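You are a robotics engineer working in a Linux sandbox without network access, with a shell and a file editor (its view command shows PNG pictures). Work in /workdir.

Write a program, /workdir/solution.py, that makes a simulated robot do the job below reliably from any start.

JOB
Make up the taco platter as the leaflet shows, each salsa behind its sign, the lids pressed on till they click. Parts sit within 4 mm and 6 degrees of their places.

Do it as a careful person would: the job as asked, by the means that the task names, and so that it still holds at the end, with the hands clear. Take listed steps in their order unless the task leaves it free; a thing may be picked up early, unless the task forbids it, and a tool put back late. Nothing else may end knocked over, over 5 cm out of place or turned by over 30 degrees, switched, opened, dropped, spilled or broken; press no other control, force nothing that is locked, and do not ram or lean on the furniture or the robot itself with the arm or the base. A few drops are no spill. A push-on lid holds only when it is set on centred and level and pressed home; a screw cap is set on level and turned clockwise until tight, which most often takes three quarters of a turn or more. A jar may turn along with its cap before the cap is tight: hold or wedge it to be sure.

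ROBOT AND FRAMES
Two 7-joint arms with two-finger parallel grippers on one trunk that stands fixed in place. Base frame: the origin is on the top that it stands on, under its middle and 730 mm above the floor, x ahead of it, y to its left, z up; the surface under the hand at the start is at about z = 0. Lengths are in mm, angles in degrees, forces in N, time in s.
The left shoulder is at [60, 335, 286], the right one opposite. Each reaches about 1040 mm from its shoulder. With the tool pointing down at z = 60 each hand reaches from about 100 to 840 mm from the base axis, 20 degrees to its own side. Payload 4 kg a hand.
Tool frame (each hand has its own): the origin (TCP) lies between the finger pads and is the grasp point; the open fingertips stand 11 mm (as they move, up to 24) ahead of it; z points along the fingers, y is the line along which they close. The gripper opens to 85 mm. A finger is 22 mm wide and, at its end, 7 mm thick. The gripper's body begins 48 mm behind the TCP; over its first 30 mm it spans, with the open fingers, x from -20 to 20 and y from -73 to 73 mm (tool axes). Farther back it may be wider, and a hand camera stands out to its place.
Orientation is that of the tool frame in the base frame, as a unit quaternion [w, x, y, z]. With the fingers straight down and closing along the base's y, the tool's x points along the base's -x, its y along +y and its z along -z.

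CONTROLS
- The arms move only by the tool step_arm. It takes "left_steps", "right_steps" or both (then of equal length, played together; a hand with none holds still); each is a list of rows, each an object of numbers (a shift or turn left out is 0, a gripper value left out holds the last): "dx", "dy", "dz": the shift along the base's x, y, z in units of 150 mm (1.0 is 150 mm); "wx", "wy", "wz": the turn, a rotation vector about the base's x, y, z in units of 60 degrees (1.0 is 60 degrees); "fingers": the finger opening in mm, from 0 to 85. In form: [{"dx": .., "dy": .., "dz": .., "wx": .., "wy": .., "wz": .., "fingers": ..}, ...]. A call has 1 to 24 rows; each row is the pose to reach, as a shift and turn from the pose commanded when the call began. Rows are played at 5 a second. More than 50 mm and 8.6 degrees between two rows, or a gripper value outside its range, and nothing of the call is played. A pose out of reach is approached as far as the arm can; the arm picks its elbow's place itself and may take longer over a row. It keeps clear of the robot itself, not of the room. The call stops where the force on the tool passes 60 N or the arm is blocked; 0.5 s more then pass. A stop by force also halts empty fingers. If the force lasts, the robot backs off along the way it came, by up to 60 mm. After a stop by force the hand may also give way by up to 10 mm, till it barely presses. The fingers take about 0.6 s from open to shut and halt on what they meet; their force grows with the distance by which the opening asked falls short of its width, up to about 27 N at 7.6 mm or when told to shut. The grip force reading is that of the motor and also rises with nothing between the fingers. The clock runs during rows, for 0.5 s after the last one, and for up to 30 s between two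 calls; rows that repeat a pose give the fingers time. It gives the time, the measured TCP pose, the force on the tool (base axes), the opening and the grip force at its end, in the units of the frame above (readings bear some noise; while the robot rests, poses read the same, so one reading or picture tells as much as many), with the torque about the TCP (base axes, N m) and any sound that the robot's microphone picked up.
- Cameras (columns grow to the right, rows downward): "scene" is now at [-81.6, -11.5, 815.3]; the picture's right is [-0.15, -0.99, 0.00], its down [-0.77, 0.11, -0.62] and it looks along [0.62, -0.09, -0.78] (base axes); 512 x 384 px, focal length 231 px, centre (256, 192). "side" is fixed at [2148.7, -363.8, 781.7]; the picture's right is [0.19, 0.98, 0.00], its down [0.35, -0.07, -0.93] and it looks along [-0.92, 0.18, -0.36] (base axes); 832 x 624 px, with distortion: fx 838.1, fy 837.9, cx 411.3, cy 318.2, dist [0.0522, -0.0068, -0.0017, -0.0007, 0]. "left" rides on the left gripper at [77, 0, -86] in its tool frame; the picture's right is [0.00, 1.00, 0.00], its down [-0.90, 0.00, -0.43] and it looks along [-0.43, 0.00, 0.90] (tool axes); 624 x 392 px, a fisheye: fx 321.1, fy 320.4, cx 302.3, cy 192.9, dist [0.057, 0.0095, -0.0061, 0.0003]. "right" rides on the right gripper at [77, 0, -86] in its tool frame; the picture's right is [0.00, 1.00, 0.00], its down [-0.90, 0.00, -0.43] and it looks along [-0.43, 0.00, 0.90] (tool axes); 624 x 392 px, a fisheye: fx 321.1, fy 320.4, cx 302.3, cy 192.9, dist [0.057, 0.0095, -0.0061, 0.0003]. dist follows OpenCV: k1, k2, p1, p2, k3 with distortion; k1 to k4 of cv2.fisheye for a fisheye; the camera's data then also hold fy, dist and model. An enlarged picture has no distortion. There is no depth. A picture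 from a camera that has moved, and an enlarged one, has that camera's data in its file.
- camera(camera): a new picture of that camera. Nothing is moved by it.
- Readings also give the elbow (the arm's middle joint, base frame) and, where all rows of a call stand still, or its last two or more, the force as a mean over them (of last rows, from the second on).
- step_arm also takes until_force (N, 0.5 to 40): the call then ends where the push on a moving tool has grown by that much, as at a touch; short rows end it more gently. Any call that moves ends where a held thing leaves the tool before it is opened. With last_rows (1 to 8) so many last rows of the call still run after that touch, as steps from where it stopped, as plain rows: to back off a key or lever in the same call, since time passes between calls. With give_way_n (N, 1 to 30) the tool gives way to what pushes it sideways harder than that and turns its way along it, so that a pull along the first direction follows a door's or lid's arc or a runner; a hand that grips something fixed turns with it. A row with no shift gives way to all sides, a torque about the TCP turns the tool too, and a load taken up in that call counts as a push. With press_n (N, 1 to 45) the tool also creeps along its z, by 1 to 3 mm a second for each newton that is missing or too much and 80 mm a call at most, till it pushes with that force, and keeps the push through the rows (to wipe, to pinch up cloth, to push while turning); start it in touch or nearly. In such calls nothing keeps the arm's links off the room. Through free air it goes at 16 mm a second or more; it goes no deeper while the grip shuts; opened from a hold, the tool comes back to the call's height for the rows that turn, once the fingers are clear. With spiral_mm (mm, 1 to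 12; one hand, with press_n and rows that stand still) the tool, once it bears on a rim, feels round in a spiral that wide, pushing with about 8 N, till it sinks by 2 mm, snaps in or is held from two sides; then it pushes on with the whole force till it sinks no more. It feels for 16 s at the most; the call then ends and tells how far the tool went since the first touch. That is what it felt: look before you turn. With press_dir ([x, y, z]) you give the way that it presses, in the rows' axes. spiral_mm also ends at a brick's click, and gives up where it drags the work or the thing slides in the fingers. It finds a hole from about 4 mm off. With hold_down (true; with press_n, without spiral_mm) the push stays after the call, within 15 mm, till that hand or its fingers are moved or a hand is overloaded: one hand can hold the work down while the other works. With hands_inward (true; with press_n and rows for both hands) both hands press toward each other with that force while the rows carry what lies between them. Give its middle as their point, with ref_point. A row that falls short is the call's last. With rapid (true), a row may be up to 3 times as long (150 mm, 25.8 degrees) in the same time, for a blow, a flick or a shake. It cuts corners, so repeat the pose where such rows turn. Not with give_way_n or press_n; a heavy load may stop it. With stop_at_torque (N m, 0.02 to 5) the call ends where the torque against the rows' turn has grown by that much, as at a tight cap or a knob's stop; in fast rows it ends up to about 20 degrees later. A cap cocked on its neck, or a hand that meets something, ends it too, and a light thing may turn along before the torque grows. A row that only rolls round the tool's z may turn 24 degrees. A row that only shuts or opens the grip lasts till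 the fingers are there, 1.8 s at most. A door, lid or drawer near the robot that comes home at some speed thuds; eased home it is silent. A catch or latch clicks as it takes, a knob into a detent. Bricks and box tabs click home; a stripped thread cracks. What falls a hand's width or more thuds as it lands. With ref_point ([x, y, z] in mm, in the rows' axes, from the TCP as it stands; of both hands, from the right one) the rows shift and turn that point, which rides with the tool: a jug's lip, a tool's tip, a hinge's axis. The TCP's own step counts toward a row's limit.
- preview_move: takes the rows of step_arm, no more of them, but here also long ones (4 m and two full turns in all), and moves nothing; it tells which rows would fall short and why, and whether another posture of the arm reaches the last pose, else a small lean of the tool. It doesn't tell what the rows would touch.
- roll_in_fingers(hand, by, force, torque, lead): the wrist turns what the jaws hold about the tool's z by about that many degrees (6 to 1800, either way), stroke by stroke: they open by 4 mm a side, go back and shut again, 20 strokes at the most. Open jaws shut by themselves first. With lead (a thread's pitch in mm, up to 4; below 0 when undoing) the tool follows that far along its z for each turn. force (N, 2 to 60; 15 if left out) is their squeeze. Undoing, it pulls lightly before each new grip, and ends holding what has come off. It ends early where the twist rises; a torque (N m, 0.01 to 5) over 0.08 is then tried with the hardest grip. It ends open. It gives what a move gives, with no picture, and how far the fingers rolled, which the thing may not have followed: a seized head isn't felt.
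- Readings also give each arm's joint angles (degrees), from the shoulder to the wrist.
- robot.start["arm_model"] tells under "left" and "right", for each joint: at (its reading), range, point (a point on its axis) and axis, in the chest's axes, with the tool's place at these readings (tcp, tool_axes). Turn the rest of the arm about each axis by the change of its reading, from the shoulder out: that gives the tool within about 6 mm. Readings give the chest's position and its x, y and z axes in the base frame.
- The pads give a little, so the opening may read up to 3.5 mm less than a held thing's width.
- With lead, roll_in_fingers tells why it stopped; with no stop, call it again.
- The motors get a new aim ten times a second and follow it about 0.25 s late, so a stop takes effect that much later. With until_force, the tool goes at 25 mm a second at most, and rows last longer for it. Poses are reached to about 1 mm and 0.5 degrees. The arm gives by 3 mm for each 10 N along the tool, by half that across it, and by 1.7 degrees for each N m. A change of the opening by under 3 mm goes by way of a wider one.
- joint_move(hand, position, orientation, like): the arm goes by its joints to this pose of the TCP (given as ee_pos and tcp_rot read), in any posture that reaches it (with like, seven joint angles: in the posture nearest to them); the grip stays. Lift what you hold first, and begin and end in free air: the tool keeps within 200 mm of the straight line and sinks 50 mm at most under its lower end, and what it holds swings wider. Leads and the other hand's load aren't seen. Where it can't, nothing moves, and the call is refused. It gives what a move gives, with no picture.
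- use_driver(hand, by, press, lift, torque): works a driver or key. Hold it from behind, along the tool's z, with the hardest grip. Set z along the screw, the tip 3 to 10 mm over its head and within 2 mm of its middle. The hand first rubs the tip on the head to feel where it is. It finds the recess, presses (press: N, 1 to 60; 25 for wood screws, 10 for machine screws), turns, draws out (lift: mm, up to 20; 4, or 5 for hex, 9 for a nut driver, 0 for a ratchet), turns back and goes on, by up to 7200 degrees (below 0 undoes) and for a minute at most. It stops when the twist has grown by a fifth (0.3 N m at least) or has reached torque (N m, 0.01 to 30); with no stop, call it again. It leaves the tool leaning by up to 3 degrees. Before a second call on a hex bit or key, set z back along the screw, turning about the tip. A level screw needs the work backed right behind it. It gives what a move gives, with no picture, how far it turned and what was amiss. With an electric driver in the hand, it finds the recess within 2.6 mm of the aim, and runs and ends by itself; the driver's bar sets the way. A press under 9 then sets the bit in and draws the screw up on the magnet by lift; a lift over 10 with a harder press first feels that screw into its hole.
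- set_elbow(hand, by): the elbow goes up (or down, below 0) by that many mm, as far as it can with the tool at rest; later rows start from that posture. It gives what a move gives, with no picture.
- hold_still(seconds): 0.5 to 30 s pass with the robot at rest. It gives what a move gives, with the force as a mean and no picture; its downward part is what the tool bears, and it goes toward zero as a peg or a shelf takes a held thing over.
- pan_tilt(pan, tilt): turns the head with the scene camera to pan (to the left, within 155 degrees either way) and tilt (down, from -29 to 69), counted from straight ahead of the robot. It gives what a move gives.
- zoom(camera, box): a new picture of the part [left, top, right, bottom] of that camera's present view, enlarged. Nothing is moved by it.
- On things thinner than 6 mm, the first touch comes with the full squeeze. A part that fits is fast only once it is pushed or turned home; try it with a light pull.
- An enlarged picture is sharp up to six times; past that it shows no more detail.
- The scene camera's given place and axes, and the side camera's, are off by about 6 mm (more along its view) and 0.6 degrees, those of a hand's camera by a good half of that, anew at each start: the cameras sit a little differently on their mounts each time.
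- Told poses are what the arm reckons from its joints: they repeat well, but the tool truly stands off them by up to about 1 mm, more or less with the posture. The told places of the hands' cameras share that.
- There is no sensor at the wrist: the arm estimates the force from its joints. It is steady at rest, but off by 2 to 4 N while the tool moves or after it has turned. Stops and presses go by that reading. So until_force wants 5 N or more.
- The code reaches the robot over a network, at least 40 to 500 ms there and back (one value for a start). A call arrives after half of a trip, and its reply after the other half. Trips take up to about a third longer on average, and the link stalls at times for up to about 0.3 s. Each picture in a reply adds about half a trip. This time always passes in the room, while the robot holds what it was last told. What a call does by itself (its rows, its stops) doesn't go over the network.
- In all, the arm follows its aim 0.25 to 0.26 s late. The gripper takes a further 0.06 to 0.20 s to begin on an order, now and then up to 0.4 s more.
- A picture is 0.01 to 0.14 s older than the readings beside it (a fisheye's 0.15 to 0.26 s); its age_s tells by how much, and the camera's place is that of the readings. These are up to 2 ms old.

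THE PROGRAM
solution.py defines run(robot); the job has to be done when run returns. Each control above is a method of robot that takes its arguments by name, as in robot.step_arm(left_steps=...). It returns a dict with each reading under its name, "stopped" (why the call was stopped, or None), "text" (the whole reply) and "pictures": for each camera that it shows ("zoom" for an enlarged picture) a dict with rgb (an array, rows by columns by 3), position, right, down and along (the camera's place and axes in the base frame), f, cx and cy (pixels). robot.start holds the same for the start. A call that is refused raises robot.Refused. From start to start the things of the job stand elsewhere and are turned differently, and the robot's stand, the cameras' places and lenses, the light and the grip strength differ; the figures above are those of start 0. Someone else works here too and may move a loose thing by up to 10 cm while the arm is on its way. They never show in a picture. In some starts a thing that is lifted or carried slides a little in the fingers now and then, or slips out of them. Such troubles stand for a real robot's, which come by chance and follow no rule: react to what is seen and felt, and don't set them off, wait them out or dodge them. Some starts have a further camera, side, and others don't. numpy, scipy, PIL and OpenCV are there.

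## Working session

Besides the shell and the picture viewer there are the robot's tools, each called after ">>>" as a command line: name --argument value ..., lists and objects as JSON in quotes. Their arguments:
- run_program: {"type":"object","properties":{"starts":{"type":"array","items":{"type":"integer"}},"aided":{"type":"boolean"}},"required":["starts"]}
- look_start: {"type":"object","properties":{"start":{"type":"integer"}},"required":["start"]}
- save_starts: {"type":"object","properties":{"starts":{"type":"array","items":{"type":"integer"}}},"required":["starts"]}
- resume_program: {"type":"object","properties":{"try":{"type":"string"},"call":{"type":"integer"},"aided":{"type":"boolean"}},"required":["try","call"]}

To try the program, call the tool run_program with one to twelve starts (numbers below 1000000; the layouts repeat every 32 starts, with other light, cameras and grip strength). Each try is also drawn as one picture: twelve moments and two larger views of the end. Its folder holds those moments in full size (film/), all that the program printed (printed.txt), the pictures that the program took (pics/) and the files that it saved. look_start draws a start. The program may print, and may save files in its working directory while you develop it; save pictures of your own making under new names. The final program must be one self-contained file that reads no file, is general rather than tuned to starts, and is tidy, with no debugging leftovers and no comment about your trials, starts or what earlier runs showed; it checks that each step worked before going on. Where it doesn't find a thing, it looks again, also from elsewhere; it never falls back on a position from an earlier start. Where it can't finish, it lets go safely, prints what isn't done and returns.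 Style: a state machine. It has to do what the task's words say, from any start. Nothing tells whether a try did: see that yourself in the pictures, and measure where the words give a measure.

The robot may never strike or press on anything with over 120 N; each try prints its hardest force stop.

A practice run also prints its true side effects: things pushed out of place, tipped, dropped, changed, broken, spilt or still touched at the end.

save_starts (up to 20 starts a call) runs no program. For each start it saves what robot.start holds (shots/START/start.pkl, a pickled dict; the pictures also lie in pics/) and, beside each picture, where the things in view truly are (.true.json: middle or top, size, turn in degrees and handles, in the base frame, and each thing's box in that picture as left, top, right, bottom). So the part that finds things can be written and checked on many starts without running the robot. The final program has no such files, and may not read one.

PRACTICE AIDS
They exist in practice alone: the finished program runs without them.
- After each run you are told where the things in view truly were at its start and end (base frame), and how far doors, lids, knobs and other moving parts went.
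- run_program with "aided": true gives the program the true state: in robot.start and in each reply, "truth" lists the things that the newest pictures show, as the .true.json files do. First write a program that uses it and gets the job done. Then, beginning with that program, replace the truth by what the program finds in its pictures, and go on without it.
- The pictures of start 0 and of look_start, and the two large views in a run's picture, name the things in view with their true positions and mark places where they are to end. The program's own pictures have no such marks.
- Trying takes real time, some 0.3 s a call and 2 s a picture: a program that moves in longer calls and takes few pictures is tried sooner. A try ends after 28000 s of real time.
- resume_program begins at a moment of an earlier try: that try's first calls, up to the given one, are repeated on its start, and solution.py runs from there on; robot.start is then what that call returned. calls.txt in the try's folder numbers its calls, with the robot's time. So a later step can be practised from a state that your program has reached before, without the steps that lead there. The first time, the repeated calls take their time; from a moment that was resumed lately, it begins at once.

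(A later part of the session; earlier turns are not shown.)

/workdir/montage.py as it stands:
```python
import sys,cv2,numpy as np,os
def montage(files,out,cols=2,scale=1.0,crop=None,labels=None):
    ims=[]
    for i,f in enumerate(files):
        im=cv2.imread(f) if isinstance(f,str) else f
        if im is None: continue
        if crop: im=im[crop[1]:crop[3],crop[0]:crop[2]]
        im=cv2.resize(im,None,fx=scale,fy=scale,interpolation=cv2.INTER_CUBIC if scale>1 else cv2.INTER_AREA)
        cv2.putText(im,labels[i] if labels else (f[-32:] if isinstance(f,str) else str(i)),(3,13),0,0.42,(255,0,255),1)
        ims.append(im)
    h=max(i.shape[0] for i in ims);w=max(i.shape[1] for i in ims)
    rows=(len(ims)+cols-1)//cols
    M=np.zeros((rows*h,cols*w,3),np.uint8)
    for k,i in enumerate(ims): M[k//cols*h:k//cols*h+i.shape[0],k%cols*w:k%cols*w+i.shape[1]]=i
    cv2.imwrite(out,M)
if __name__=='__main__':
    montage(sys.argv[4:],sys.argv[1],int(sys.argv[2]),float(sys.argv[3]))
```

View /workdir/view/a.png

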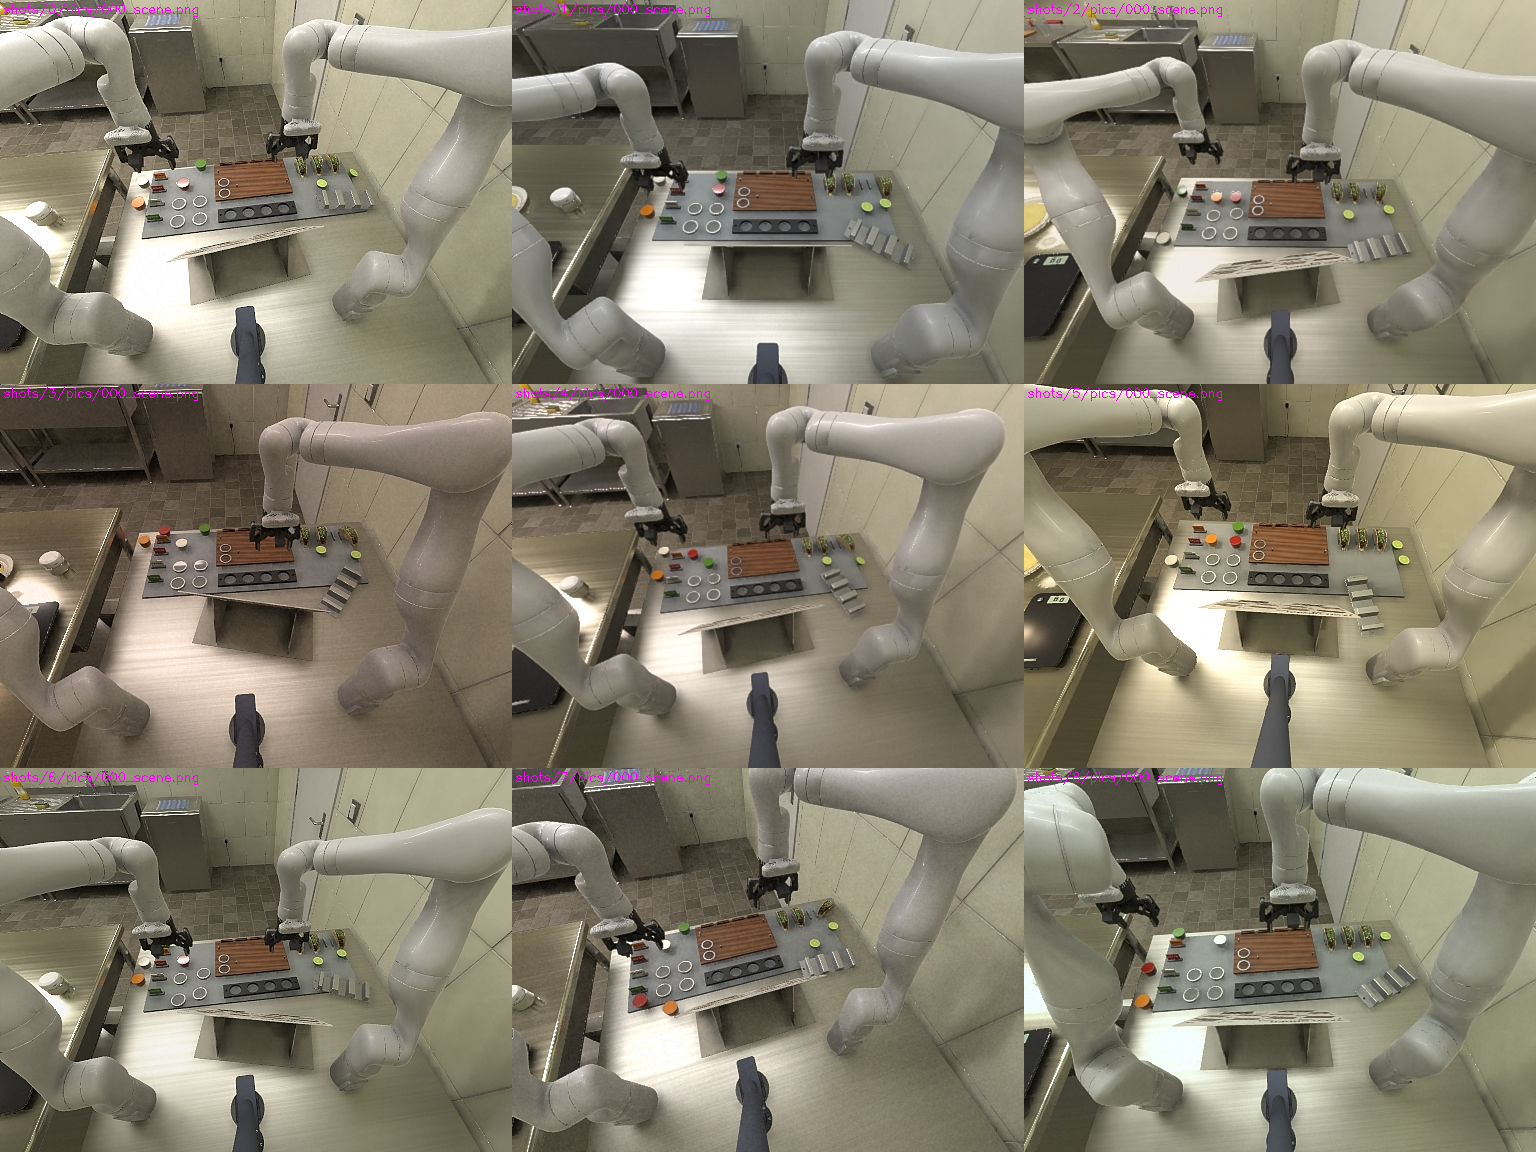

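```bash
cd /workdir; python - <<'E'
from montage import *
montage([f'shots/{i}/pics/000_side.png' for i in range(6)],'view/a.png',2,1.5,crop=(100,180,720,480))
import json,glob
for i in range(32):
    T={}
    for f in glob.glob(f'shots/{i}/pics/*.true.json'):
        for t in json.load(open(f))['things']: T[(t['name'],tuple(t['centre']))]=t
    b=[t for t in T.values() if 'board' in t['name']][0]['centre']
    print(i,b[:2],' '.join('%s(%d,%d,%d|%d%s)'%(t['name'][:2]+t['name'].split()[-1][0],t['centre'][0]-b[0],t['centre'][1]-b[1],t['centre'][2],t['yaw'],' T%d'%t['tilt'] if t['tilt'] else '') for k,t in sorted(T.items()) if 'board' not in k[0] ))
E
```

```text
0 [629.0, -89.0] bet(41,-240,38|90) bet(42,-400,38|90) bet(42,-320,38|90) blr(-185,-1,19|90) grc(106,231,33|144) grs(-167,414,34|90) lih(-83,-306,24|8) lih(-31,-477,15|141 T21) orc(-79,491,21|-17) ors(58,415,34|90) rec(-5,305,33|-53) res(-17,415,34|90) str(-179,-388,28|-98) whc(44,492,21|32) whs(-92,415,34|90)
1 [665.0, -25.0] bet(32,-481,26|-92) bet(40,-320,38|90) bet(40,-240,38|90) blr(-185,0,19|90) grc(75,235,33|90) grs(-165,415,34|90) lih(-100,-369,24|83) lih(-81,-448,24|-76) orc(-116,509,21|176) ors(60,415,34|90) rec(-10,235,33|90) res(-15,415,34|90) str(-255,-380,27|58 T6) whc(66,514,21|133) whs(-90,415,34|90)
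2 [565.0, -25.0] bet(39,-446,38|-111) bet(40,-320,38|90) bet(40,-240,38|90) blr(-185,0,19|90) grc(38,505,21|-144) grs(-165,415,34|90) lih(-97,-270,24|-163) lih(-69,-455,24|-159) orc(-10,323,33|90) ors(60,415,34|90) rec(-10,235,33|90) res(-15,415,34|90) str(-248,-369,27|101 T10) whc(-217,500,21|85) whs(-90,415,34|90)
3 [715.0, -75.0] bet(25,-450,38|-72) bet(40,-320,38|90) bet(40,-240,38|90) blr(-185,0,19|90) grc(112,224,33|-60) grs(-165,415,34|90) lih(-102,-443,24|151) lih(-61,-297,24|-100) orc(66,501,21|-91) ors(60,415,34|90) rec(112,413,33|-146) res(-15,415,34|90) str(-268,-333,26|139 T5) whc(20,323,33|160) whs(-90,415,34|90)
4 [627.0, -66.0] bet(43,-239,38|91) bet(45,-447,38|113) bet(45,-319,38|91) blr(-185,-2,19|91) grc(-15,259,33|93) grs(-171,413,34|91) lih(-84,-479,14|-74 T14) lih(-71,-312,24|23) orc(-56,493,21|10) ors(54,416,34|91) rec(52,338,33|3) res(-21,415,34|91) str(-246,-336,27|17 T5) whc(100,489,21|80) whs(-96,414,34|91)
5 [573.0, -16.0] bet(41,-320,38|90) bet(41,-240,38|90) bet(42,-400,38|90) blr(-185,-1,19|90) grc(74,235,33|90) grs(-167,414,34|90) lih(-68,-490,12|-63) lih(16,-480,12|-56) orc(-6,343,33|170) ors(58,415,34|90) rec(-11,235,33|90) res(-17,415,34|90) str(-278,-289,25|-170 T4) whc(-119,492,21|-113) whs(-92,414,34|90)
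6 [615.0, -75.0] bet(40,-320,38|90) bet(40,-240,38|90) bet(55,-455,38|-92) blr(-187,-26,19|-89) grc(116,418,33|51) grs(-165,415,34|90) lih(-85,-305,24|90) lih(-52,-432,24|121) orc(-86,504,21|-105) ors(60,415,34|90) rec(-12,312,33|128) res(-15,415,34|90) str(-229,-372,28|-115) whc(10,496,21|-7) whs(-90,415,34|90)
7 [615.0, -75.0] bet(40,-320,38|90) bet(40,-240,38|90) bet(50,-484,34|-152 T9) blr(-185,0,19|90) grc(110,217,33|178) grs(-165,415,34|90) lih(-147,-330,24|111) lih(-74,-456,24|116) orc(-275,300,21|25) ors(60,415,34|90) rec(-221,402,33|176) res(-15,415,34|90) str(-255,-354,25|-92 T12) whc(26,306,33|13) whs(-90,415,34|90)
8 [565.0, -25.0] bet(40,-400,38|90) bet(40,-320,38|90) bet(40,-240,38|90) blr(-185,0,19|90) grc(117,414,33|88) grs(-165,415,34|90) lih(-78,-336,24|7) lih(33,-492,12|160) orc(-204,492,21|106) ors(60,415,34|90) rec(-57,508,21|-126) res(-15,415,34|90) str(-209,-416,28|-66) whc(57,228,33|13) whs(-90,415,34|90)
9 [615.0, -25.0] bet(40,-400,38|90) bet(40,-320,38|90) bet(40,-240,38|90) blr(-185,0,19|90) grc(75,235,33|90) grs(-165,415,34|90) lih(-87,-419,24|3) lih(-71,-229,24|-156) orc(-87,489,21|159) ors(60,415,34|90) rec(-10,235,33|90) res(-15,415,34|90) str(-271,-351,25|125 T5) whc(63,512,21|67) whs(-90,415,34|90)
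10 [565.0, -75.0] bet(40,-400,38|90) bet(40,-320,38|90) bet(40,-240,38|90) blr(-185,0,19|90) grc(113,274,33|129) grs(-165,415,34|90) lih(-81,-222,24|-24) lih(-78,-478,14|-15 T14) orc(-114,513,21|-179) ors(60,415,34|90) rec(-272,257,21|-110) res(-15,415,34|90) str(-232,-355,28|-122) whc(116,496,21|-105) whs(-90,415,34|90)
11 [565.0, -25.0] bet(40,-400,38|90) bet(40,-320,38|90) bet(40,-240,38|90) blr(-185,0,19|90) grc(75,235,33|90) grs(-165,415,34|90) lih(-77,-273,24|-78) lih(-39,-476,15|170 T25) orc(70,323,33|92) ors(60,415,34|90) rec(-10,235,33|90) res(-15,415,34|90) str(-278,-350,25|142 T4) whc(116,484,21|163) whs(-90,415,34|90)
12 [615.0, 25.0] bet(29,-505,16|-103 T78) bet(40,-320,38|90) bet(40,-240,38|90) blr(-185,0,19|90) grc(107,265,33|142) grs(-165,415,34|90) lih(-155,-398,24|-178) lih(-76,-396,24|96) orc(-283,457,24|-89 T83) ors(60,415,34|90) rec(-10,235,33|90) res(-15,415,34|90) str(-258,-278,27|4 T5) whc(3,508,21|131) whs(-90,415,34|90)
13 [665.0, -25.0] bet(22,-514,16|-62 T78) bet(40,-320,38|90) bet(40,-240,38|90) blr(-185,0,19|90) grc(-80,507,21|124) grs(-165,415,34|90) lih(-78,-226,24|-140) lih(110,-410,24|-43) orc(13,302,33|76) ors(60,415,34|90) rec(-273,379,21|113) res(-15,415,34|90) str(-275,-368,25|-42 T5) whc(111,484,26|165 T18) whs(-90,415,34|90)
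14 [665.0, -125.0] bet(40,-400,38|90) bet(40,-320,38|90) bet(40,-240,38|90) blr(-185,0,19|90) grc(43,515,21|172) grs(-165,415,34|90) lih(-66,-396,24|-10) lih(-53,-474,16|-3 T44) orc(114,408,33|102) ors(60,415,34|90) rec(-125,506,21|-175) res(-15,415,34|90) str(-211,-424,28|116) whc(37,320,33|-90) whs(-90,415,34|90)
15 [615.0, -75.0] bet(25,-497,26|114) bet(40,-320,38|90) bet(40,-240,38|90) blr(-185,0,19|90) grc(75,235,33|90) grs(-165,415,34|90) lih(-104,-476,15|170 T25) lih(113,-393,24|68) orc(51,492,21|111) ors(60,415,34|90) rec(-279,311,21|171) res(-15,415,34|90) str(-169,-345,28|-13) whc(53,307,33|-13) whs(-90,415,34|90)
16 [565.0, -25.0] bet(40,-320,38|90) bet(40,-240,38|90) bet(54,-496,16|-87 T78) blr(-185,0,19|90) grc(89,226,33|-178) grs(-165,415,34|90) lih(-257,-251,15|-6 T18) lih(-94,-221,24|-101) orc(-10,323,33|90) ors(60,415,34|90) rec(-10,235,33|90) res(-15,415,34|90) str(-261,-340,26|175 T5) whc(107,428,33|107) whs(-90,415,34|90)
17 [624.0, -44.0] bet(42,-320,38|90) bet(42,-240,38|90) bet(43,-488,33|-44 T9) blr(-185,-1,19|90) grc(82,247,33|173) grs(-167,414,34|90) lih(-83,-306,24|90) lih(-63,-428,24|147) orc(-12,323,33|90) ors(58,415,34|90) rec(-11,235,33|90) res(-17,415,34|90) str(-236,-371,28|-64) whc(105,324,33|81) whs(-92,414,34|90)
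18 [615.0, -25.0] bet(40,-400,38|90) bet(40,-320,38|90) bet(40,-240,38|90) blr(-185,0,19|90) grc(106,219,33|123) grs(-165,415,34|90) lih(-96,-304,24|-116) lih(-11,-499,12|38) orc(-216,509,24|178 T83) ors(60,415,34|90) rec(-265,302,21|106) res(-15,415,34|90) str(-248,-356,27|-96 T12) whc(110,332,33|45) whs(-90,415,34|90)
19 [615.0, -75.0] bet(40,-400,38|90) bet(40,-320,38|90) bet(40,-240,38|90) blr(-185,0,19|90) grc(75,235,33|90) grs(-165,415,34|90) lih(-93,-280,24|-168) lih(6,-476,16|-101 T27) orc(-219,453,33|-129) ors(60,415,34|90) rec(-27,515,21|29) res(-15,415,34|90) str(-210,-415,28|5) whc(90,494,21|-78) whs(-90,415,34|90)
20 [626.0, 74.0] bet(-14,-319,38|-89) bet(41,-400,38|90) bet(41,-240,38|90) blr(-185,0,19|90) grc(-6,320,33|73) grs(-166,415,34|90) lih(-271,-345,12|52) lih(-33,-480,12|155) orc(-275,341,21|-116) ors(59,415,34|90) rec(-66,503,21|-10) res(-16,415,34|90) str(-184,-325,28|90) whc(109,482,27|115 T19) whs(-91,415,34|90)
21 [617.0, -77.0] bet(40,-400,38|90) bet(40,-320,38|90) bet(40,-240,38|90) blr(-185,-1,19|90) grc(74,235,33|90) grs(-166,415,34|90) lih(-73,-229,24|-95) lih(-4,-475,16|-129 T35) orc(-279,368,21|13) ors(59,415,34|90) rec(55,515,21|123) res(-16,415,34|90) str(-247,-368,27|-103 T10) whc(85,340,33|-123) whs(-91,415,34|90)
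22 [615.0, 25.0] bet(40,-400,38|90) bet(40,-320,38|90) bet(40,-240,38|90) blr(-185,0,19|90) grc(75,235,33|90) grs(-165,415,34|90) lih(-93,-480,12|78) lih(78,-486,12|-161) orc(-266,294,21|167) ors(60,415,34|90) rec(-10,235,33|90) res(-15,415,34|90) str(-272,-373,26|31 T4) whc(-91,512,21|-33) whs(-90,415,34|90)
23 [665.0, -125.0] bet(40,-320,38|90) bet(40,-240,38|90) bet(45,-488,34|153 T8) blr(-185,0,19|90) grc(125,477,27|-48 T23) grs(-165,415,34|90) lih(-88,-474,16|47 T43) lih(-53,-399,24|-88) orc(1,509,21|67) ors(60,415,34|90) rec(-22,245,33|173) res(-15,415,34|90) str(-273,-341,26|-150 T4) whc(-127,501,21|152) whs(-90,415,34|90)
24 [665.0, 25.0] bet(40,-320,38|90) bet(40,-240,38|90) bet(43,-489,34|148 T8) blr(-185,0,19|90) grc(75,235,33|90) grs(-165,415,34|90) lih(-273,-366,12|-72) lih(-69,-483,12|-17) orc(-141,510,21|-132) ors(60,415,34|90) rec(-10,235,33|90) res(-15,415,34|90) str(-175,-369,28|90) whc(15,514,21|159) whs(-90,415,34|90)
25 [565.0, -25.0] bet(23,-499,26|79) bet(40,-320,38|90) bet(40,-240,38|90) blr(-185,0,19|90) grc(77,501,21|-49) grs(-165,415,34|90) lih(-98,-314,24|27) lih(-69,-410,24|163) orc(98,284,33|-151) ors(60,415,34|90) rec(-23,287,33|-71) res(-15,415,34|90) str(-252,-355,27|-115 T7) whc(-29,495,21|-80) whs(-90,415,34|90)
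26 [665.0, -25.0] bet(-1,-505,22|2 T85) bet(40,-320,38|90) bet(40,-240,38|90) blr(-185,0,19|90) grc(45,508,21|72) grs(-165,415,34|90) lih(-85,-421,24|2) lih(-79,-252,24|-134) orc(-182,490,21|-8) ors(60,415,34|90) rec(34,266,33|101) res(-15,415,34|90) str(-265,-334,26|35 T5) whc(109,310,33|97) whs(-90,415,34|90)
27 [565.0, -25.0] bet(40,-400,38|90) bet(40,-320,38|90) bet(40,-240,38|90) blr(-185,0,19|90) grc(82,274,33|-90) grs(-165,415,34|90) lih(-266,-257,12|52) lih(27,-480,12|-172) orc(-215,424,33|-61) ors(60,415,34|90) rec(-10,235,33|90) res(-15,415,34|90) str(-165,-312,28|-91) whc(-53,503,21|-81) whs(-90,415,34|90)
28 [715.0, -75.0] bet(40,-400,38|90) bet(40,-320,38|90) bet(40,-240,38|90) blr(-185,0,19|90) grc(4,511,21|-10) grs(-165,415,34|90) lih(-220,-416,24|68) lih(-65,-495,12|-153) orc(-16,252,33|73) ors(60,415,34|90) rec(-68,507,21|-180) res(-15,415,34|90) str(-276,-297,25|173 T4) whc(76,264,33|121) whs(-90,415,34|90)
29 [565.0, -25.0] bet(40,-320,38|90) bet(40,-240,38|90) bet(66,-521,16|-59 T78) blr(-185,0,19|90) grc(83,276,33|141) grs(-165,415,34|90) lih(-72,-215,24|-96) lih(-64,-480,12|14) orc(-10,323,33|90) ors(60,415,34|90) rec(-10,235,33|90) res(-15,415,34|90) str(-185,-325,28|90) whc(130,481,27|-69 T18) whs(-90,415,34|90)
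30 [665.0, -125.0] bet(23,-478,35|30 T10) bet(40,-320,38|90) bet(40,-240,38|90) blr(-185,0,19|90) grc(-23,247,33|-167) grs(-165,415,34|90) lih(-102,-352,24|78) lih(-84,-254,24|1) orc(-284,452,24|128 T83) ors(60,415,34|90) rec(90,495,21|22) res(-15,415,34|90) str(-185,-325,28|90) whc(75,323,33|90) whs(-90,415,34|90)
31 [679.0, -41.0] bet(35,-497,33|39 T8) bet(37,-320,38|89) bet(38,-240,38|89) blr(-185,2,19|89) grc(92,243,33|54) grs(-161,417,34|89) lih(-161,-214,24|90) lih(-82,-480,12|153) orc(-267,356,21|169) ors(64,415,34|89) rec(-12,283,33|25) res(-11,415,34|89) str(-241,-400,28|-48) whc(78,322,33|89) whs(-86,416,34|89)
```

View /workdir/view/a.png

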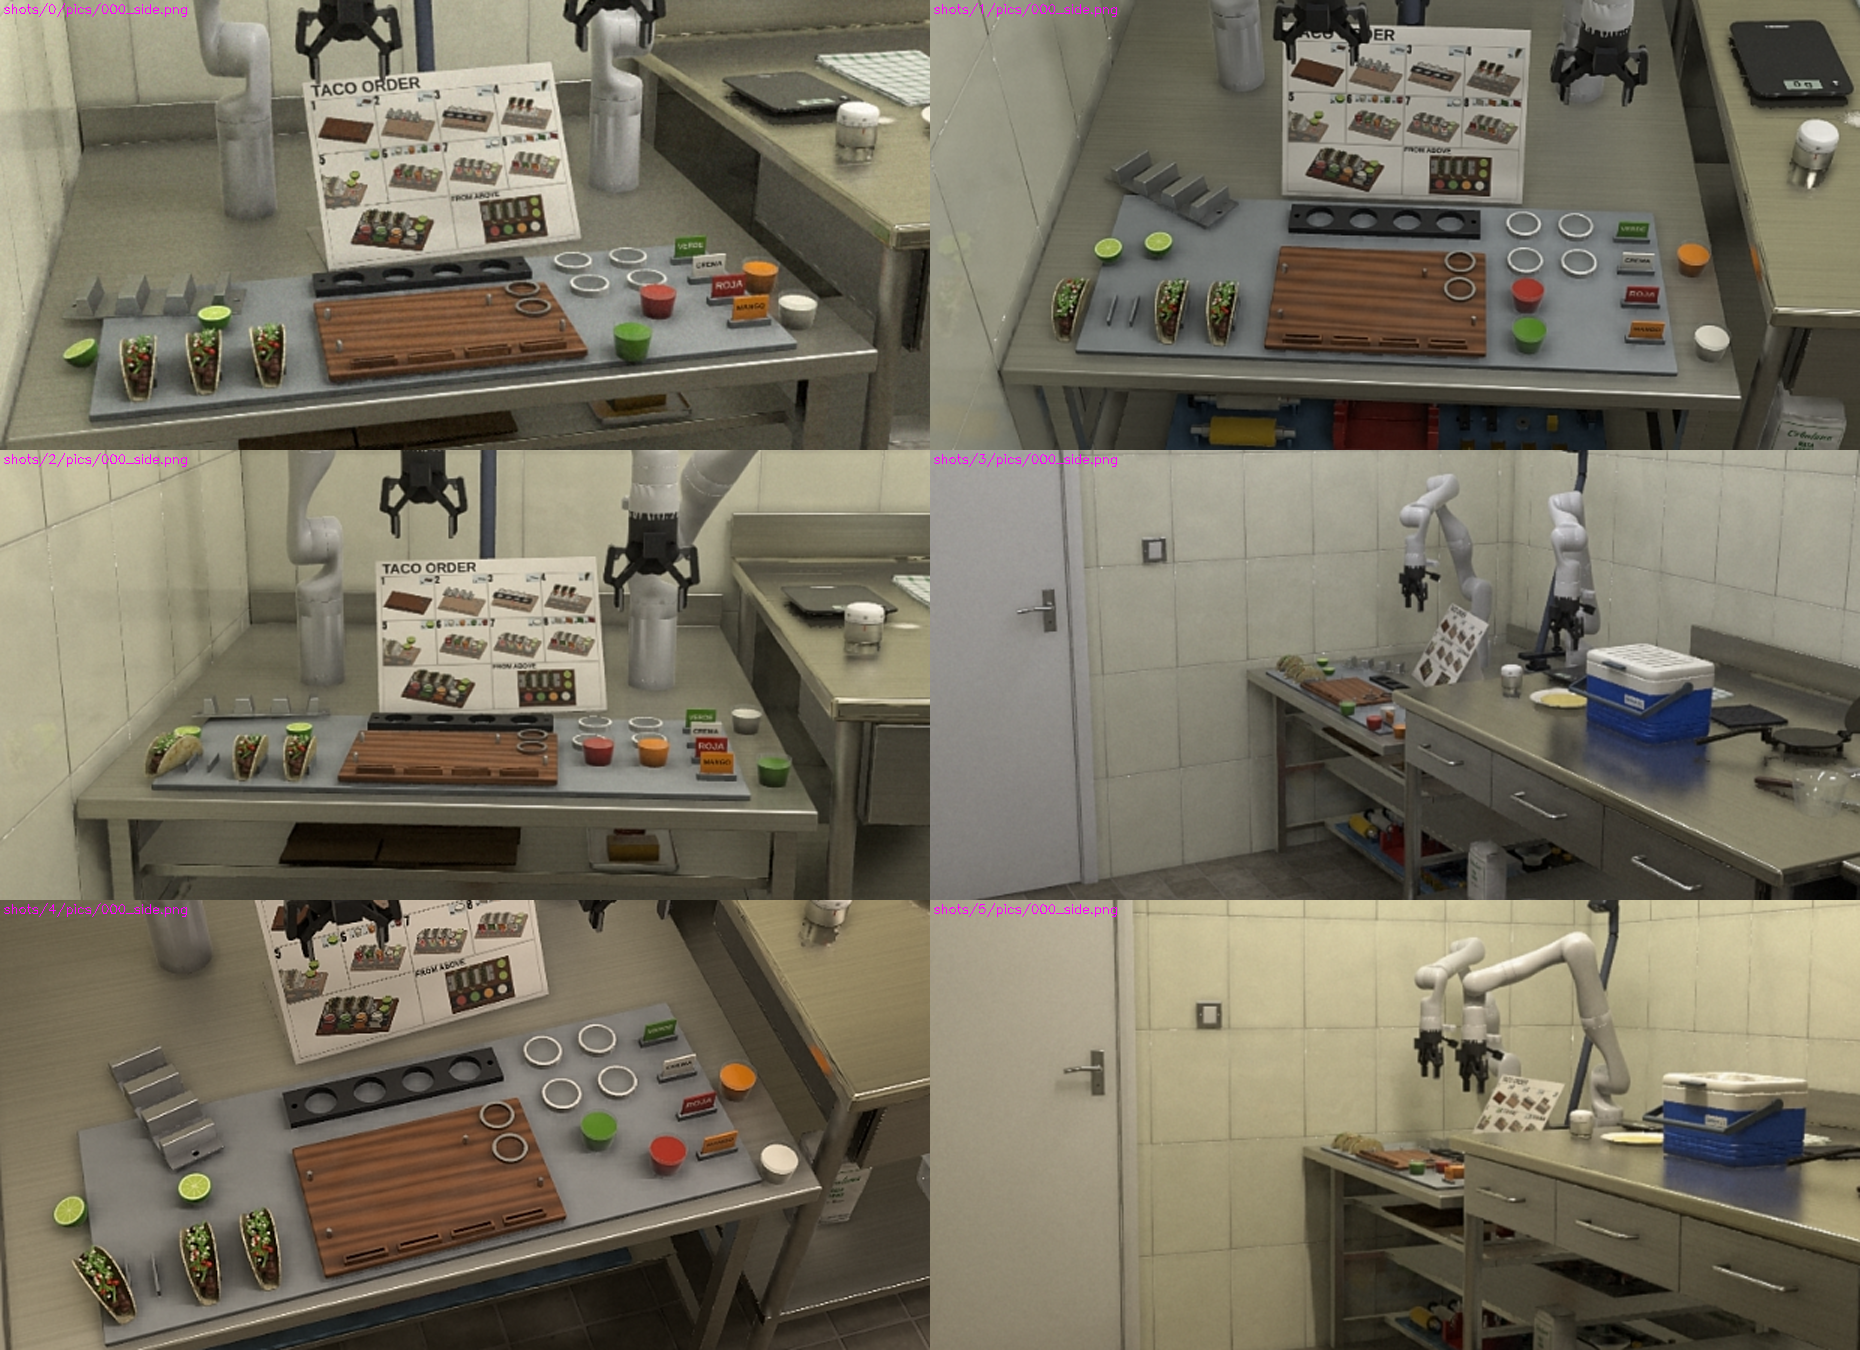

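```bash
cd /workdir; cat > solution.py <<'E'
import cv2, numpy as np
def run(robot):
    def z(name,box,cam='side'):
        r=robot.zoom(camera=cam,box=box)
        print(name,{k:(v if k!='rgb' else v.shape) for k,v in r['pictures']['zoom'].items()}, r['text'])
    z('leaf',[320,185,510,330])
    z('l1',[325,195,420,260])
    z('l2',[410,195,505,260])
    z('l3',[325,245,420,320])
    z('l4',[410,245,505,320])
    z('board',[310,310,490,430])
    z('rack',[190,270,330,375])
    z('tacos',[160,340,310,430])
    z('lids',[470,310,630,430])
E
```

```text
(no output)
```

>>> run_program --starts '[1]' --aided true

```text
start 1: the program ran to its end; ended at 1 s after 9 calls; force stops 0; side effects: none; picture: runs/003_start1/film.png
truly, at the start (base frame, mm): serving board middle [665.0, -25.0, 28.0], turned 90.0 degrees; steel taco rack middle [410.0, -405.0, 27.0], turned 58.0 degrees; black salsa rail middle [480.0, -25.0, 19.0], turned 90.0 degrees; beef taco middle [697.0, -506.0, 26.0], turned -92.0 degrees; beef taco middle [705.0, -345.0, 38.0], turned 90.0 degrees; beef taco middle [705.0, -265.0, 38.0], turned 90.0 degrees; lime half middle [584.0, -473.0, 24.0], turned -76.0 degrees; lime half middle [565.0, -394.0, 24.0], turned 83.0 degrees; red salsa cup middle [655.0, 210.0, 33.0], turned 90.0 degrees; red salsa sign middle [650.0, 390.0, 34.0], turned 90.0 degrees; green salsa cup middle [740.0, 210.0, 33.0], turned 90.0 degrees; green salsa sign middle [500.0, 390.0, 34.0], turned 90.0 degrees; orange salsa cup middle [549.0, 484.0, 21.0], turned 176.0 degrees; orange salsa sign middle [725.0, 390.0, 34.0], turned 90.0 degrees; white salsa cup middle [731.0, 489.0, 21.0], turned 133.0 degrees; white salsa sign middle [575.0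, 390.0, 34.0], turned 90.0 degrees
truly, at the end (base frame, mm): serving board middle [665.0, -25.0, 28.0], turned 90.0 degrees; steel taco rack middle [410.0, -405.0, 27.0], turned 58.0 degrees; black salsa rail middle [480.0, -25.0, 19.0], turned 90.0 degrees; beef taco middle [697.0, -506.0, 26.0], turned -92.0 degrees; beef taco middle [705.0, -345.0, 38.0], turned 90.0 degrees; beef taco middle [705.0, -265.0, 38.0], turned 90.0 degrees; lime half middle [584.0, -473.0, 24.0], turned -76.0 degrees; lime half middle [565.0, -394.0, 24.0], turned 83.0 degrees; red salsa cup middle [655.0, 210.0, 33.0], turned 90.0 degrees; red salsa sign middle [650.0, 390.0, 34.0], turned 90.0 degrees; green salsa cup middle [740.0, 210.0, 33.0], turned 90.0 degrees; green salsa sign middle [500.0, 390.0, 34.0], turned 90.0 degrees; orange salsa cup middle [549.0, 484.0, 21.0], turned 176.0 degrees; orange salsa sign middle [725.0, 390.0, 34.0], turned 90.0 degrees; white salsa cup middle [731.0, 489.0, 21.0], turned 133.0 degrees; white salsa sign middle [575.0, 390.0, 34.0], turned 90.0 degrees
3 times; it has an f, cx and cy of its own
l1 {'position': array([2050.6,   67.7, 1474.8]), 'right': array([-0.0489,  0.9988,  0.    ]), 'down': array([ 0.6715,  0.0329, -0.7403]), 'along': array([-0.7394, -0.0362, -0.6723]), 'f': 7351.6, 'cx': 756.0, 'cy': 1107.9, 'age_s': 0.04, 'rgb': (627, 832, 3)} 8.77 times; it has an f, cx and cy of its own
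l2 {'position': array([2050.6,   67.7, 1474.8]), 'right': array([-0.0489,  0.9988,  0.    ]), 'down': array([ 0.6715,  0.0329, -0.7403]), 'along': array([-0.7394, -0.0362, -0.6723]), 'f': 7345.4, 'cx': 11.3, 'cy': 1107.2, 'age_s': 0.037, 'rgb': (627, 832, 3)} 8.76 times; it has an f, cx and cy of its own
l3 {'position': array([2050.6,   67.7, 1474.8]), 'right': array([-0.0489,  0.9988,  0.    ]), 'down': array([ 0.6715,  0.0329, -0.7403]), 'along': array([-0.7394, -0.0362, -0.6723]), 'f': 7014.2, 'cx': 740.3, 'cy': 612.2, 'age_s': 0.033, 'rgb': (627, 832, 3)} 8.37 times; it has an f, cx and cy of its own
l4 {'position': array([2050.6,   67.7, 1474.8]), 'right': array([-0.0489,  0.9988,  0.    ]), 'down': array([ 0.6715,  0.0329, -0.7403]), 'along': array([-0.7394, -0.0362, -0.6723]), 'f': 7014.2, 'cx': 29.5, 'cy': 612.2, 'age_s': 0.02, 'rgb': (627, 832, 3)} 8.37 times; it has an f, cx and cy of its own
board {'position': array([2050.6,   67.7, 1474.8]), 'right': array([-0.0489,  0.9988,  0.    ]), 'down': array([ 0.6715,  0.0329, -0.7403]), 'along': array([-0.7394, -0.0362, -0.6723]), 'f': 3877.6, 'cx': 468.0, 'cy': 73.9, 'age_s': 0.017, 'rgb': (627, 832, 3)} 4.63 times; it has an f, cx and cy of its own
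rack {'position': array([2050.6,   67.7, 1474.8]), 'right': array([-0.0489,  0.9988,  0.    ]), 'down': array([ 0.6715,  0.0329, -0.7403]), 'along': array([-0.7394, -0.0362, -0.6723]), 'f': 5007.8, 'cx': 1316.8, 'cy': 287.7, 'age_s': 0.037, 'rgb': (627, 832, 3)} 5.98 times; it has an f, cx and cy of its own
tacos {'position': array([2050.6,   67.7, 1474.8]), 'right': array([-0.0489,  0.9988,  0.    ]), 'down': array([ 0.6715,  0.0329, -0.7403]), 'along': array([-0.7394, -0.0362, -0.6723]), 'f': 4685.2, 'cx': 1397.4, 'cy': -59.5, 'age_s': 0.023, 'rgb': (627, 832, 3)} 5.59 times; it has an f, cx and cy of its own
lids {'position': array([2050.6,   67.7, 1474.8]), 'right': array([-0.0489,  0.9988,  0.    ]), 'down': array([ 0.6715,  0.0329, -0.7403]), 'along': array([-0.7394, -0.0362, -0.6723]), 'f': 4375.8, 'cx': -306.4, 'cy': 43.1, 'age_s': 0.043, 'rgb': (627, 832, 3)} 5.22 times; it has an f, cx and cy of its own
```

```bash
cd /workdir; ls -R runs/003_start1; cat runs/003_start1/calls.txt; head -c 600 runs/003_start1/printed.txt; python montage.py view/a.png 2 1 runs/003_start1/pics/00[2-5]_zoom.png; python montage.py view/b.png 2 1 runs/003_start1/pics/00[6-9]_zoom.png
```

```text
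runs/003_start1:
calls.txt
film
film.png
pics
printed.txt
solution.py

runs/003_start1/film:
00_0s.png
01_0s.png
02_0s.png
03_0s.png
04_0s.png
05_0s.png
06_1s.png
07_1s.png
08_1s.png
09_1s.png
10_1s.png
11_1s.png

runs/003_start1/pics:
000_left.json
000_left.png
000_right.json
000_right.png
000_scene.json
000_scene.png
000_side.json
000_side.png
001_zoom.json
001_zoom.png
002_zoom.json
002_zoom.png
003_zoom.json
003_zoom.png
004_zoom.json
004_zoom.png
005_zoom.json
005_zoom.png
006_zoom.json
006_zoom.png
007_zoom.json
007_zoom.png
008_zoom.json
008_zoom.png
009_zoom.json
009_zoom.png
1 0.1 s zoom
2 0.2 s zoom
3 0.3 s zoom
4 0.5 s zoom
5 0.6 s zoom
6 0.7 s zoom
7 0.8 s zoom
8 1.0 s zoom
9 1.1 s zoom
leaf {'position': array([2050.6,   67.7, 1474.8]), 'right': array([-0.0489,  0.9988,  0.    ]), 'down': array([ 0.6715,  0.0329, -0.7403]), 'along': array([-0.7394, -0.0362, -0.6723]), 'f': 3630.6, 'cx': 399.7, 'cy': 575.9, 'age_s': 0.02, 'rgb': (627, 832, 3)} 4.33 times; it has an f, cx and cy of its own
l1 {'position': array([2050.6,   67.7, 1474.8]), 'right': array([-0.0489,  0.9988,  0.    ]), 'down': array([ 0.6715,  0.0329, -0.7403]), 'along': array([-0.7394, -0.0362, -0.6723]), 'f': 7351.6, 'cx': 756.0, 'cy': 1107.9, 'age_s': 0.04, 'rgb': (627, 832, 3)} 8.77 times; it has an f, cx and c
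```

View /workdir/view/a.png

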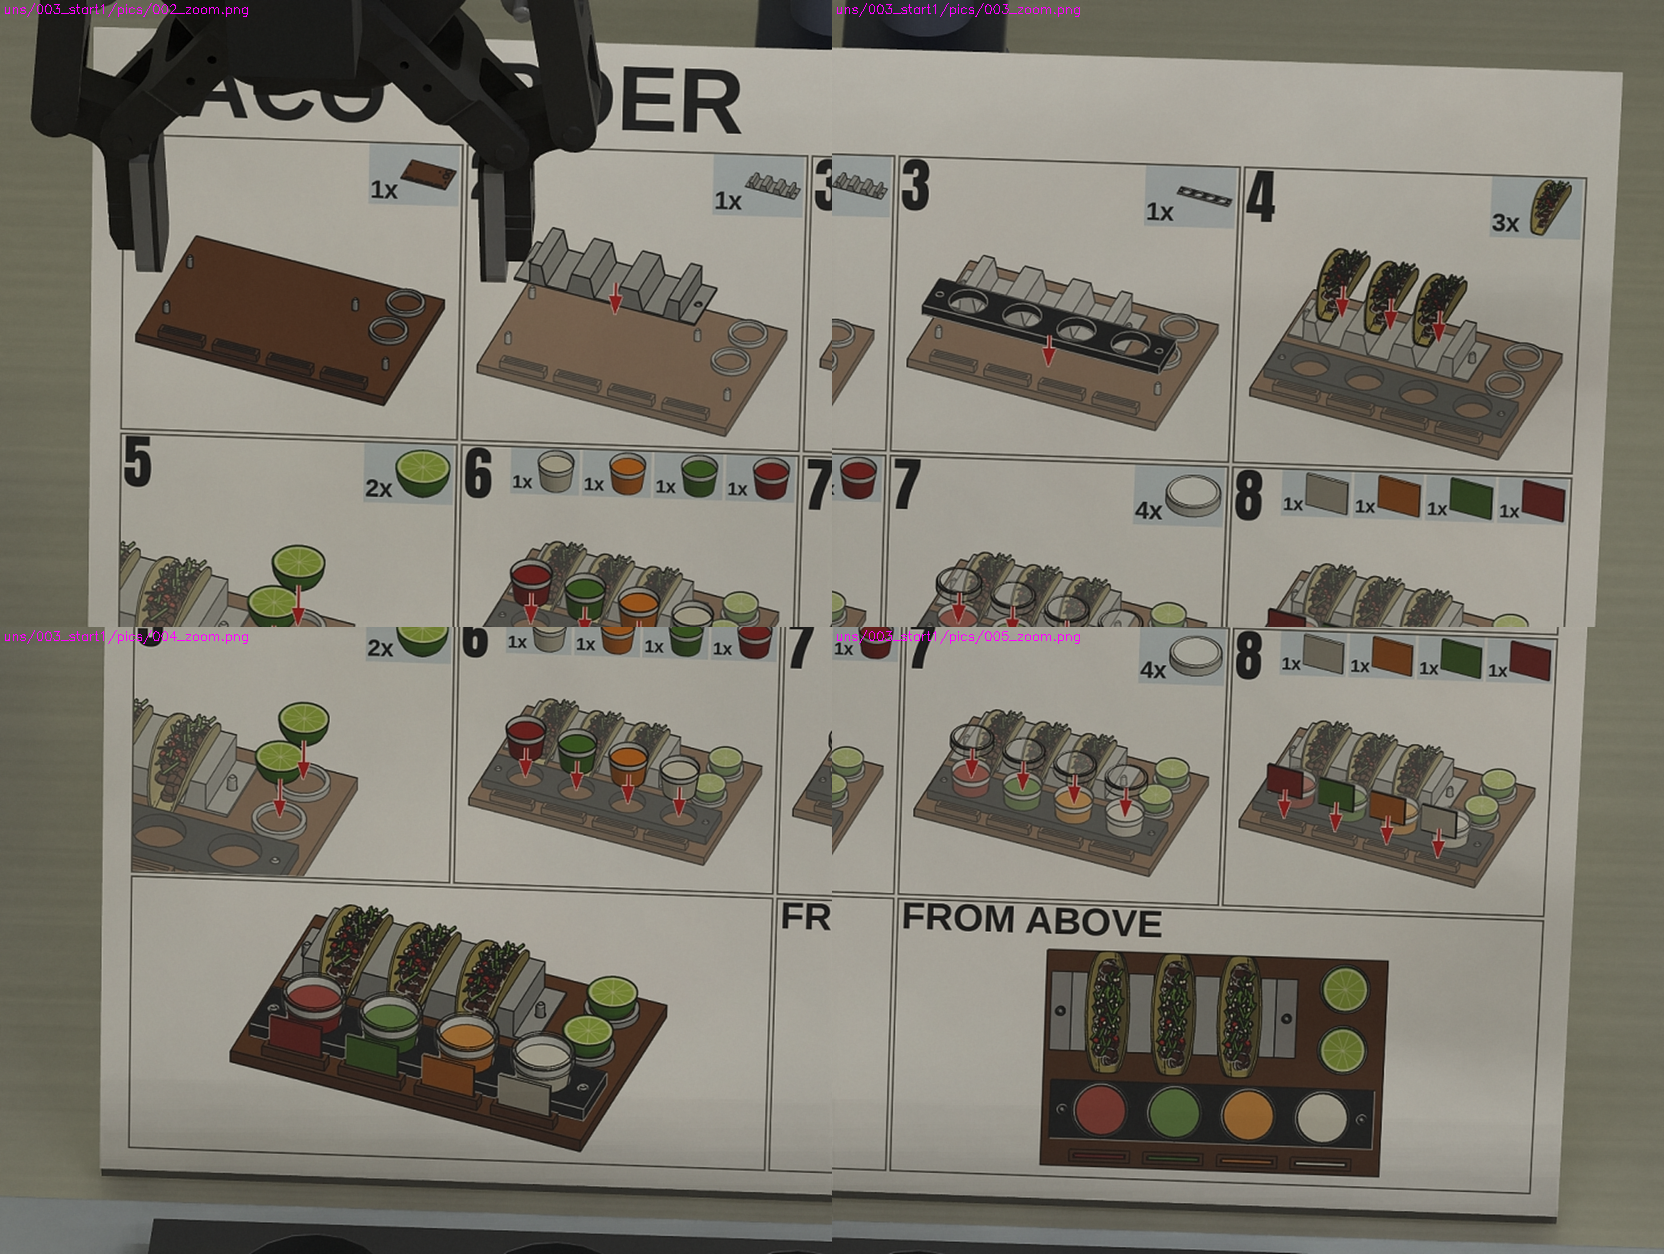

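View /workdir/view/b.png

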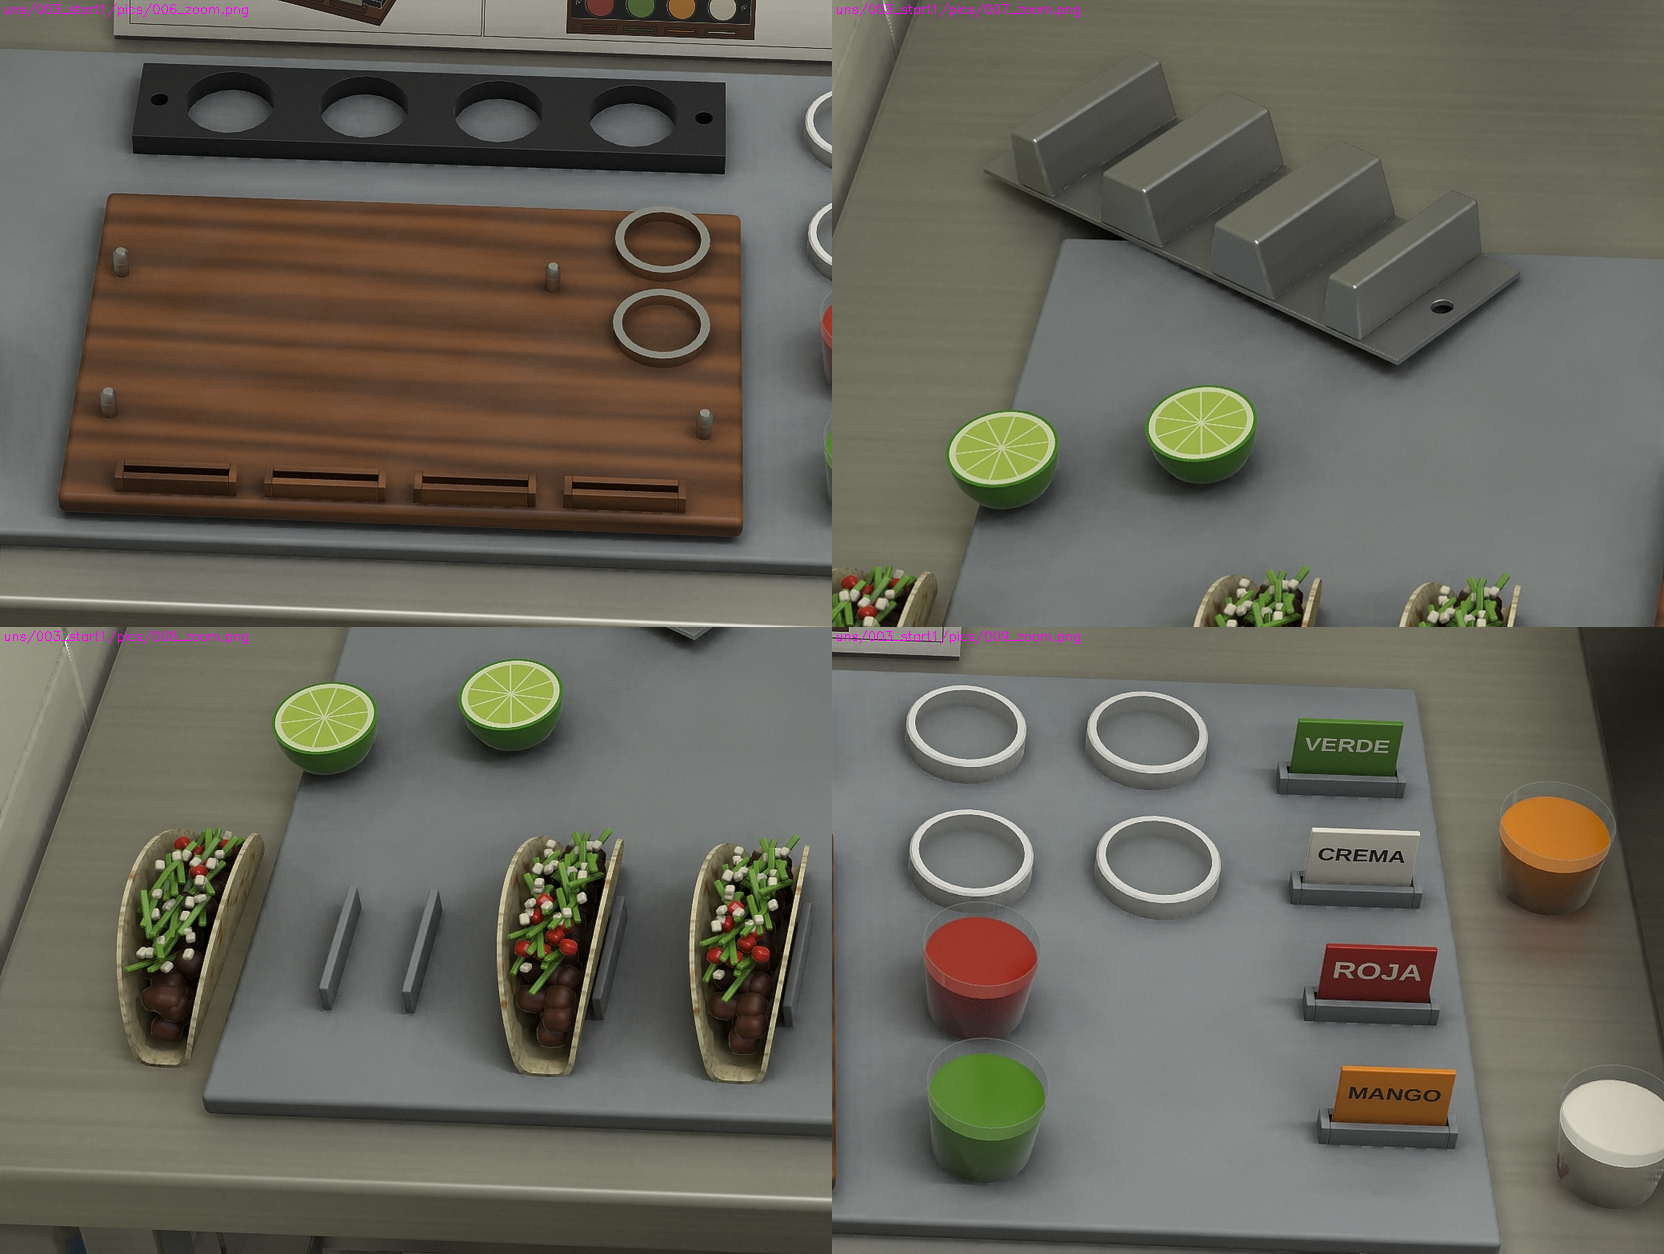

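View /workdir/runs/003_start1/film.png

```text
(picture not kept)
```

```bash
cd /workdir; cat > devlib.py <<'E'
import numpy as np, cv2, json, glob, pickle
def loadpic(base):
    base=base.replace('.png','')
    d=json.load(open(base+'.json'))
    for k in ('position','right','down','along','dist'):
        if k in d: d[k]=np.array(d[k],float)
    d['rgb']=cv2.imread(base+'.png')[:,:,::-1].copy()
    return d
def proj(p,X):
    X=np.atleast_2d(X)-p['position']
    c=np.stack([X@p['right'],X@p['down'],X@p['along']],-1)
    x,y=c[...,0]/c[...,2],c[...,1]/c[...,2]
    if p.get('model')=='fisheye':
        r=np.hypot(c[...,0],c[...,1])+1e-9; t=np.arctan2(r,c[...,2]); k=p['dist']
        td=t*(1+k[0]*t**2+k[1]*t**4+k[2]*t**6+k[3]*t**8); x,y=c[...,0]/r*td,c[...,1]/r*td
    elif p.get('model')=='radial':
        k=p['dist']; r2=x*x+y*y; s=1+k[0]*r2+k[1]*r2**2+k[4]*r2**3
        x,y=x*s+2*k[2]*x*y+k[3]*(r2+2*x*x),y*s+k[2]*(r2+2*y*y)+2*k[3]*x*y
    return np.stack([p['f']*x+p['cx'],p.get('fy',p['f'])*y+p['cy']],-1)
def ortho(p,x0,x1,y0,y1,z,s=1.0):
    ys=np.arange(y0,y1,1/s); xs=np.arange(x0,x1,1/s)
    X,Y=np.meshgrid(xs,ys,indexing='ij')
    uv=proj(p,np.stack([X,Y,np.full_like(X,z)],-1)).astype(np.float32)
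    return cv2.remap(p['rgb'],uv[...,0],uv[...,1],cv2.INTER_LINEAR)
def truth(i):
    T={}
    for f in glob.glob(f'shots/{i}/pics/*.true.json'):
        for t in json.load(open(f))['things']: T[(t['name'],tuple(t['centre']))]=t
    return list(T.values())
E
python - <<'E'
from devlib import *
from montage import *
ims=[];L=[]
for i in range(32):
    b=[t for t in truth(i) if 'board' in t['name']][0]['centre']
    if not os.path.exists(f'shots/{i}/pics/000_side.png'): print('noside',i); continue
    p=loadpic(f'shots/{i}/pics/000_side')
    u,v=proj(p,[b[0]-330,b[1],130])[0].astype(int)
    im=p['rgb'][max(v-75,0):v+85,max(u-110,0):u+110,::-1]
    ims.append(im);L.append(str(i))
montage(ims,'view/a.png',8,1.0,labels=L)
ims=[];L=[]
for i in range(12):
    b=[t for t in truth(i) if 'board' in t['name']][0]['centre']
    p=loadpic(f'shots/{i}/pics/000_scene')
    im=ortho(p,b[0]-550,b[0]+250,b[1]-750,b[1]+750,0,0.4)[:,:,::-1]
    ims.append(im);L.append(str(i))
montage(ims,'view/b.png',3,1.0,labels=L)
E
```

```text
(no output)
```

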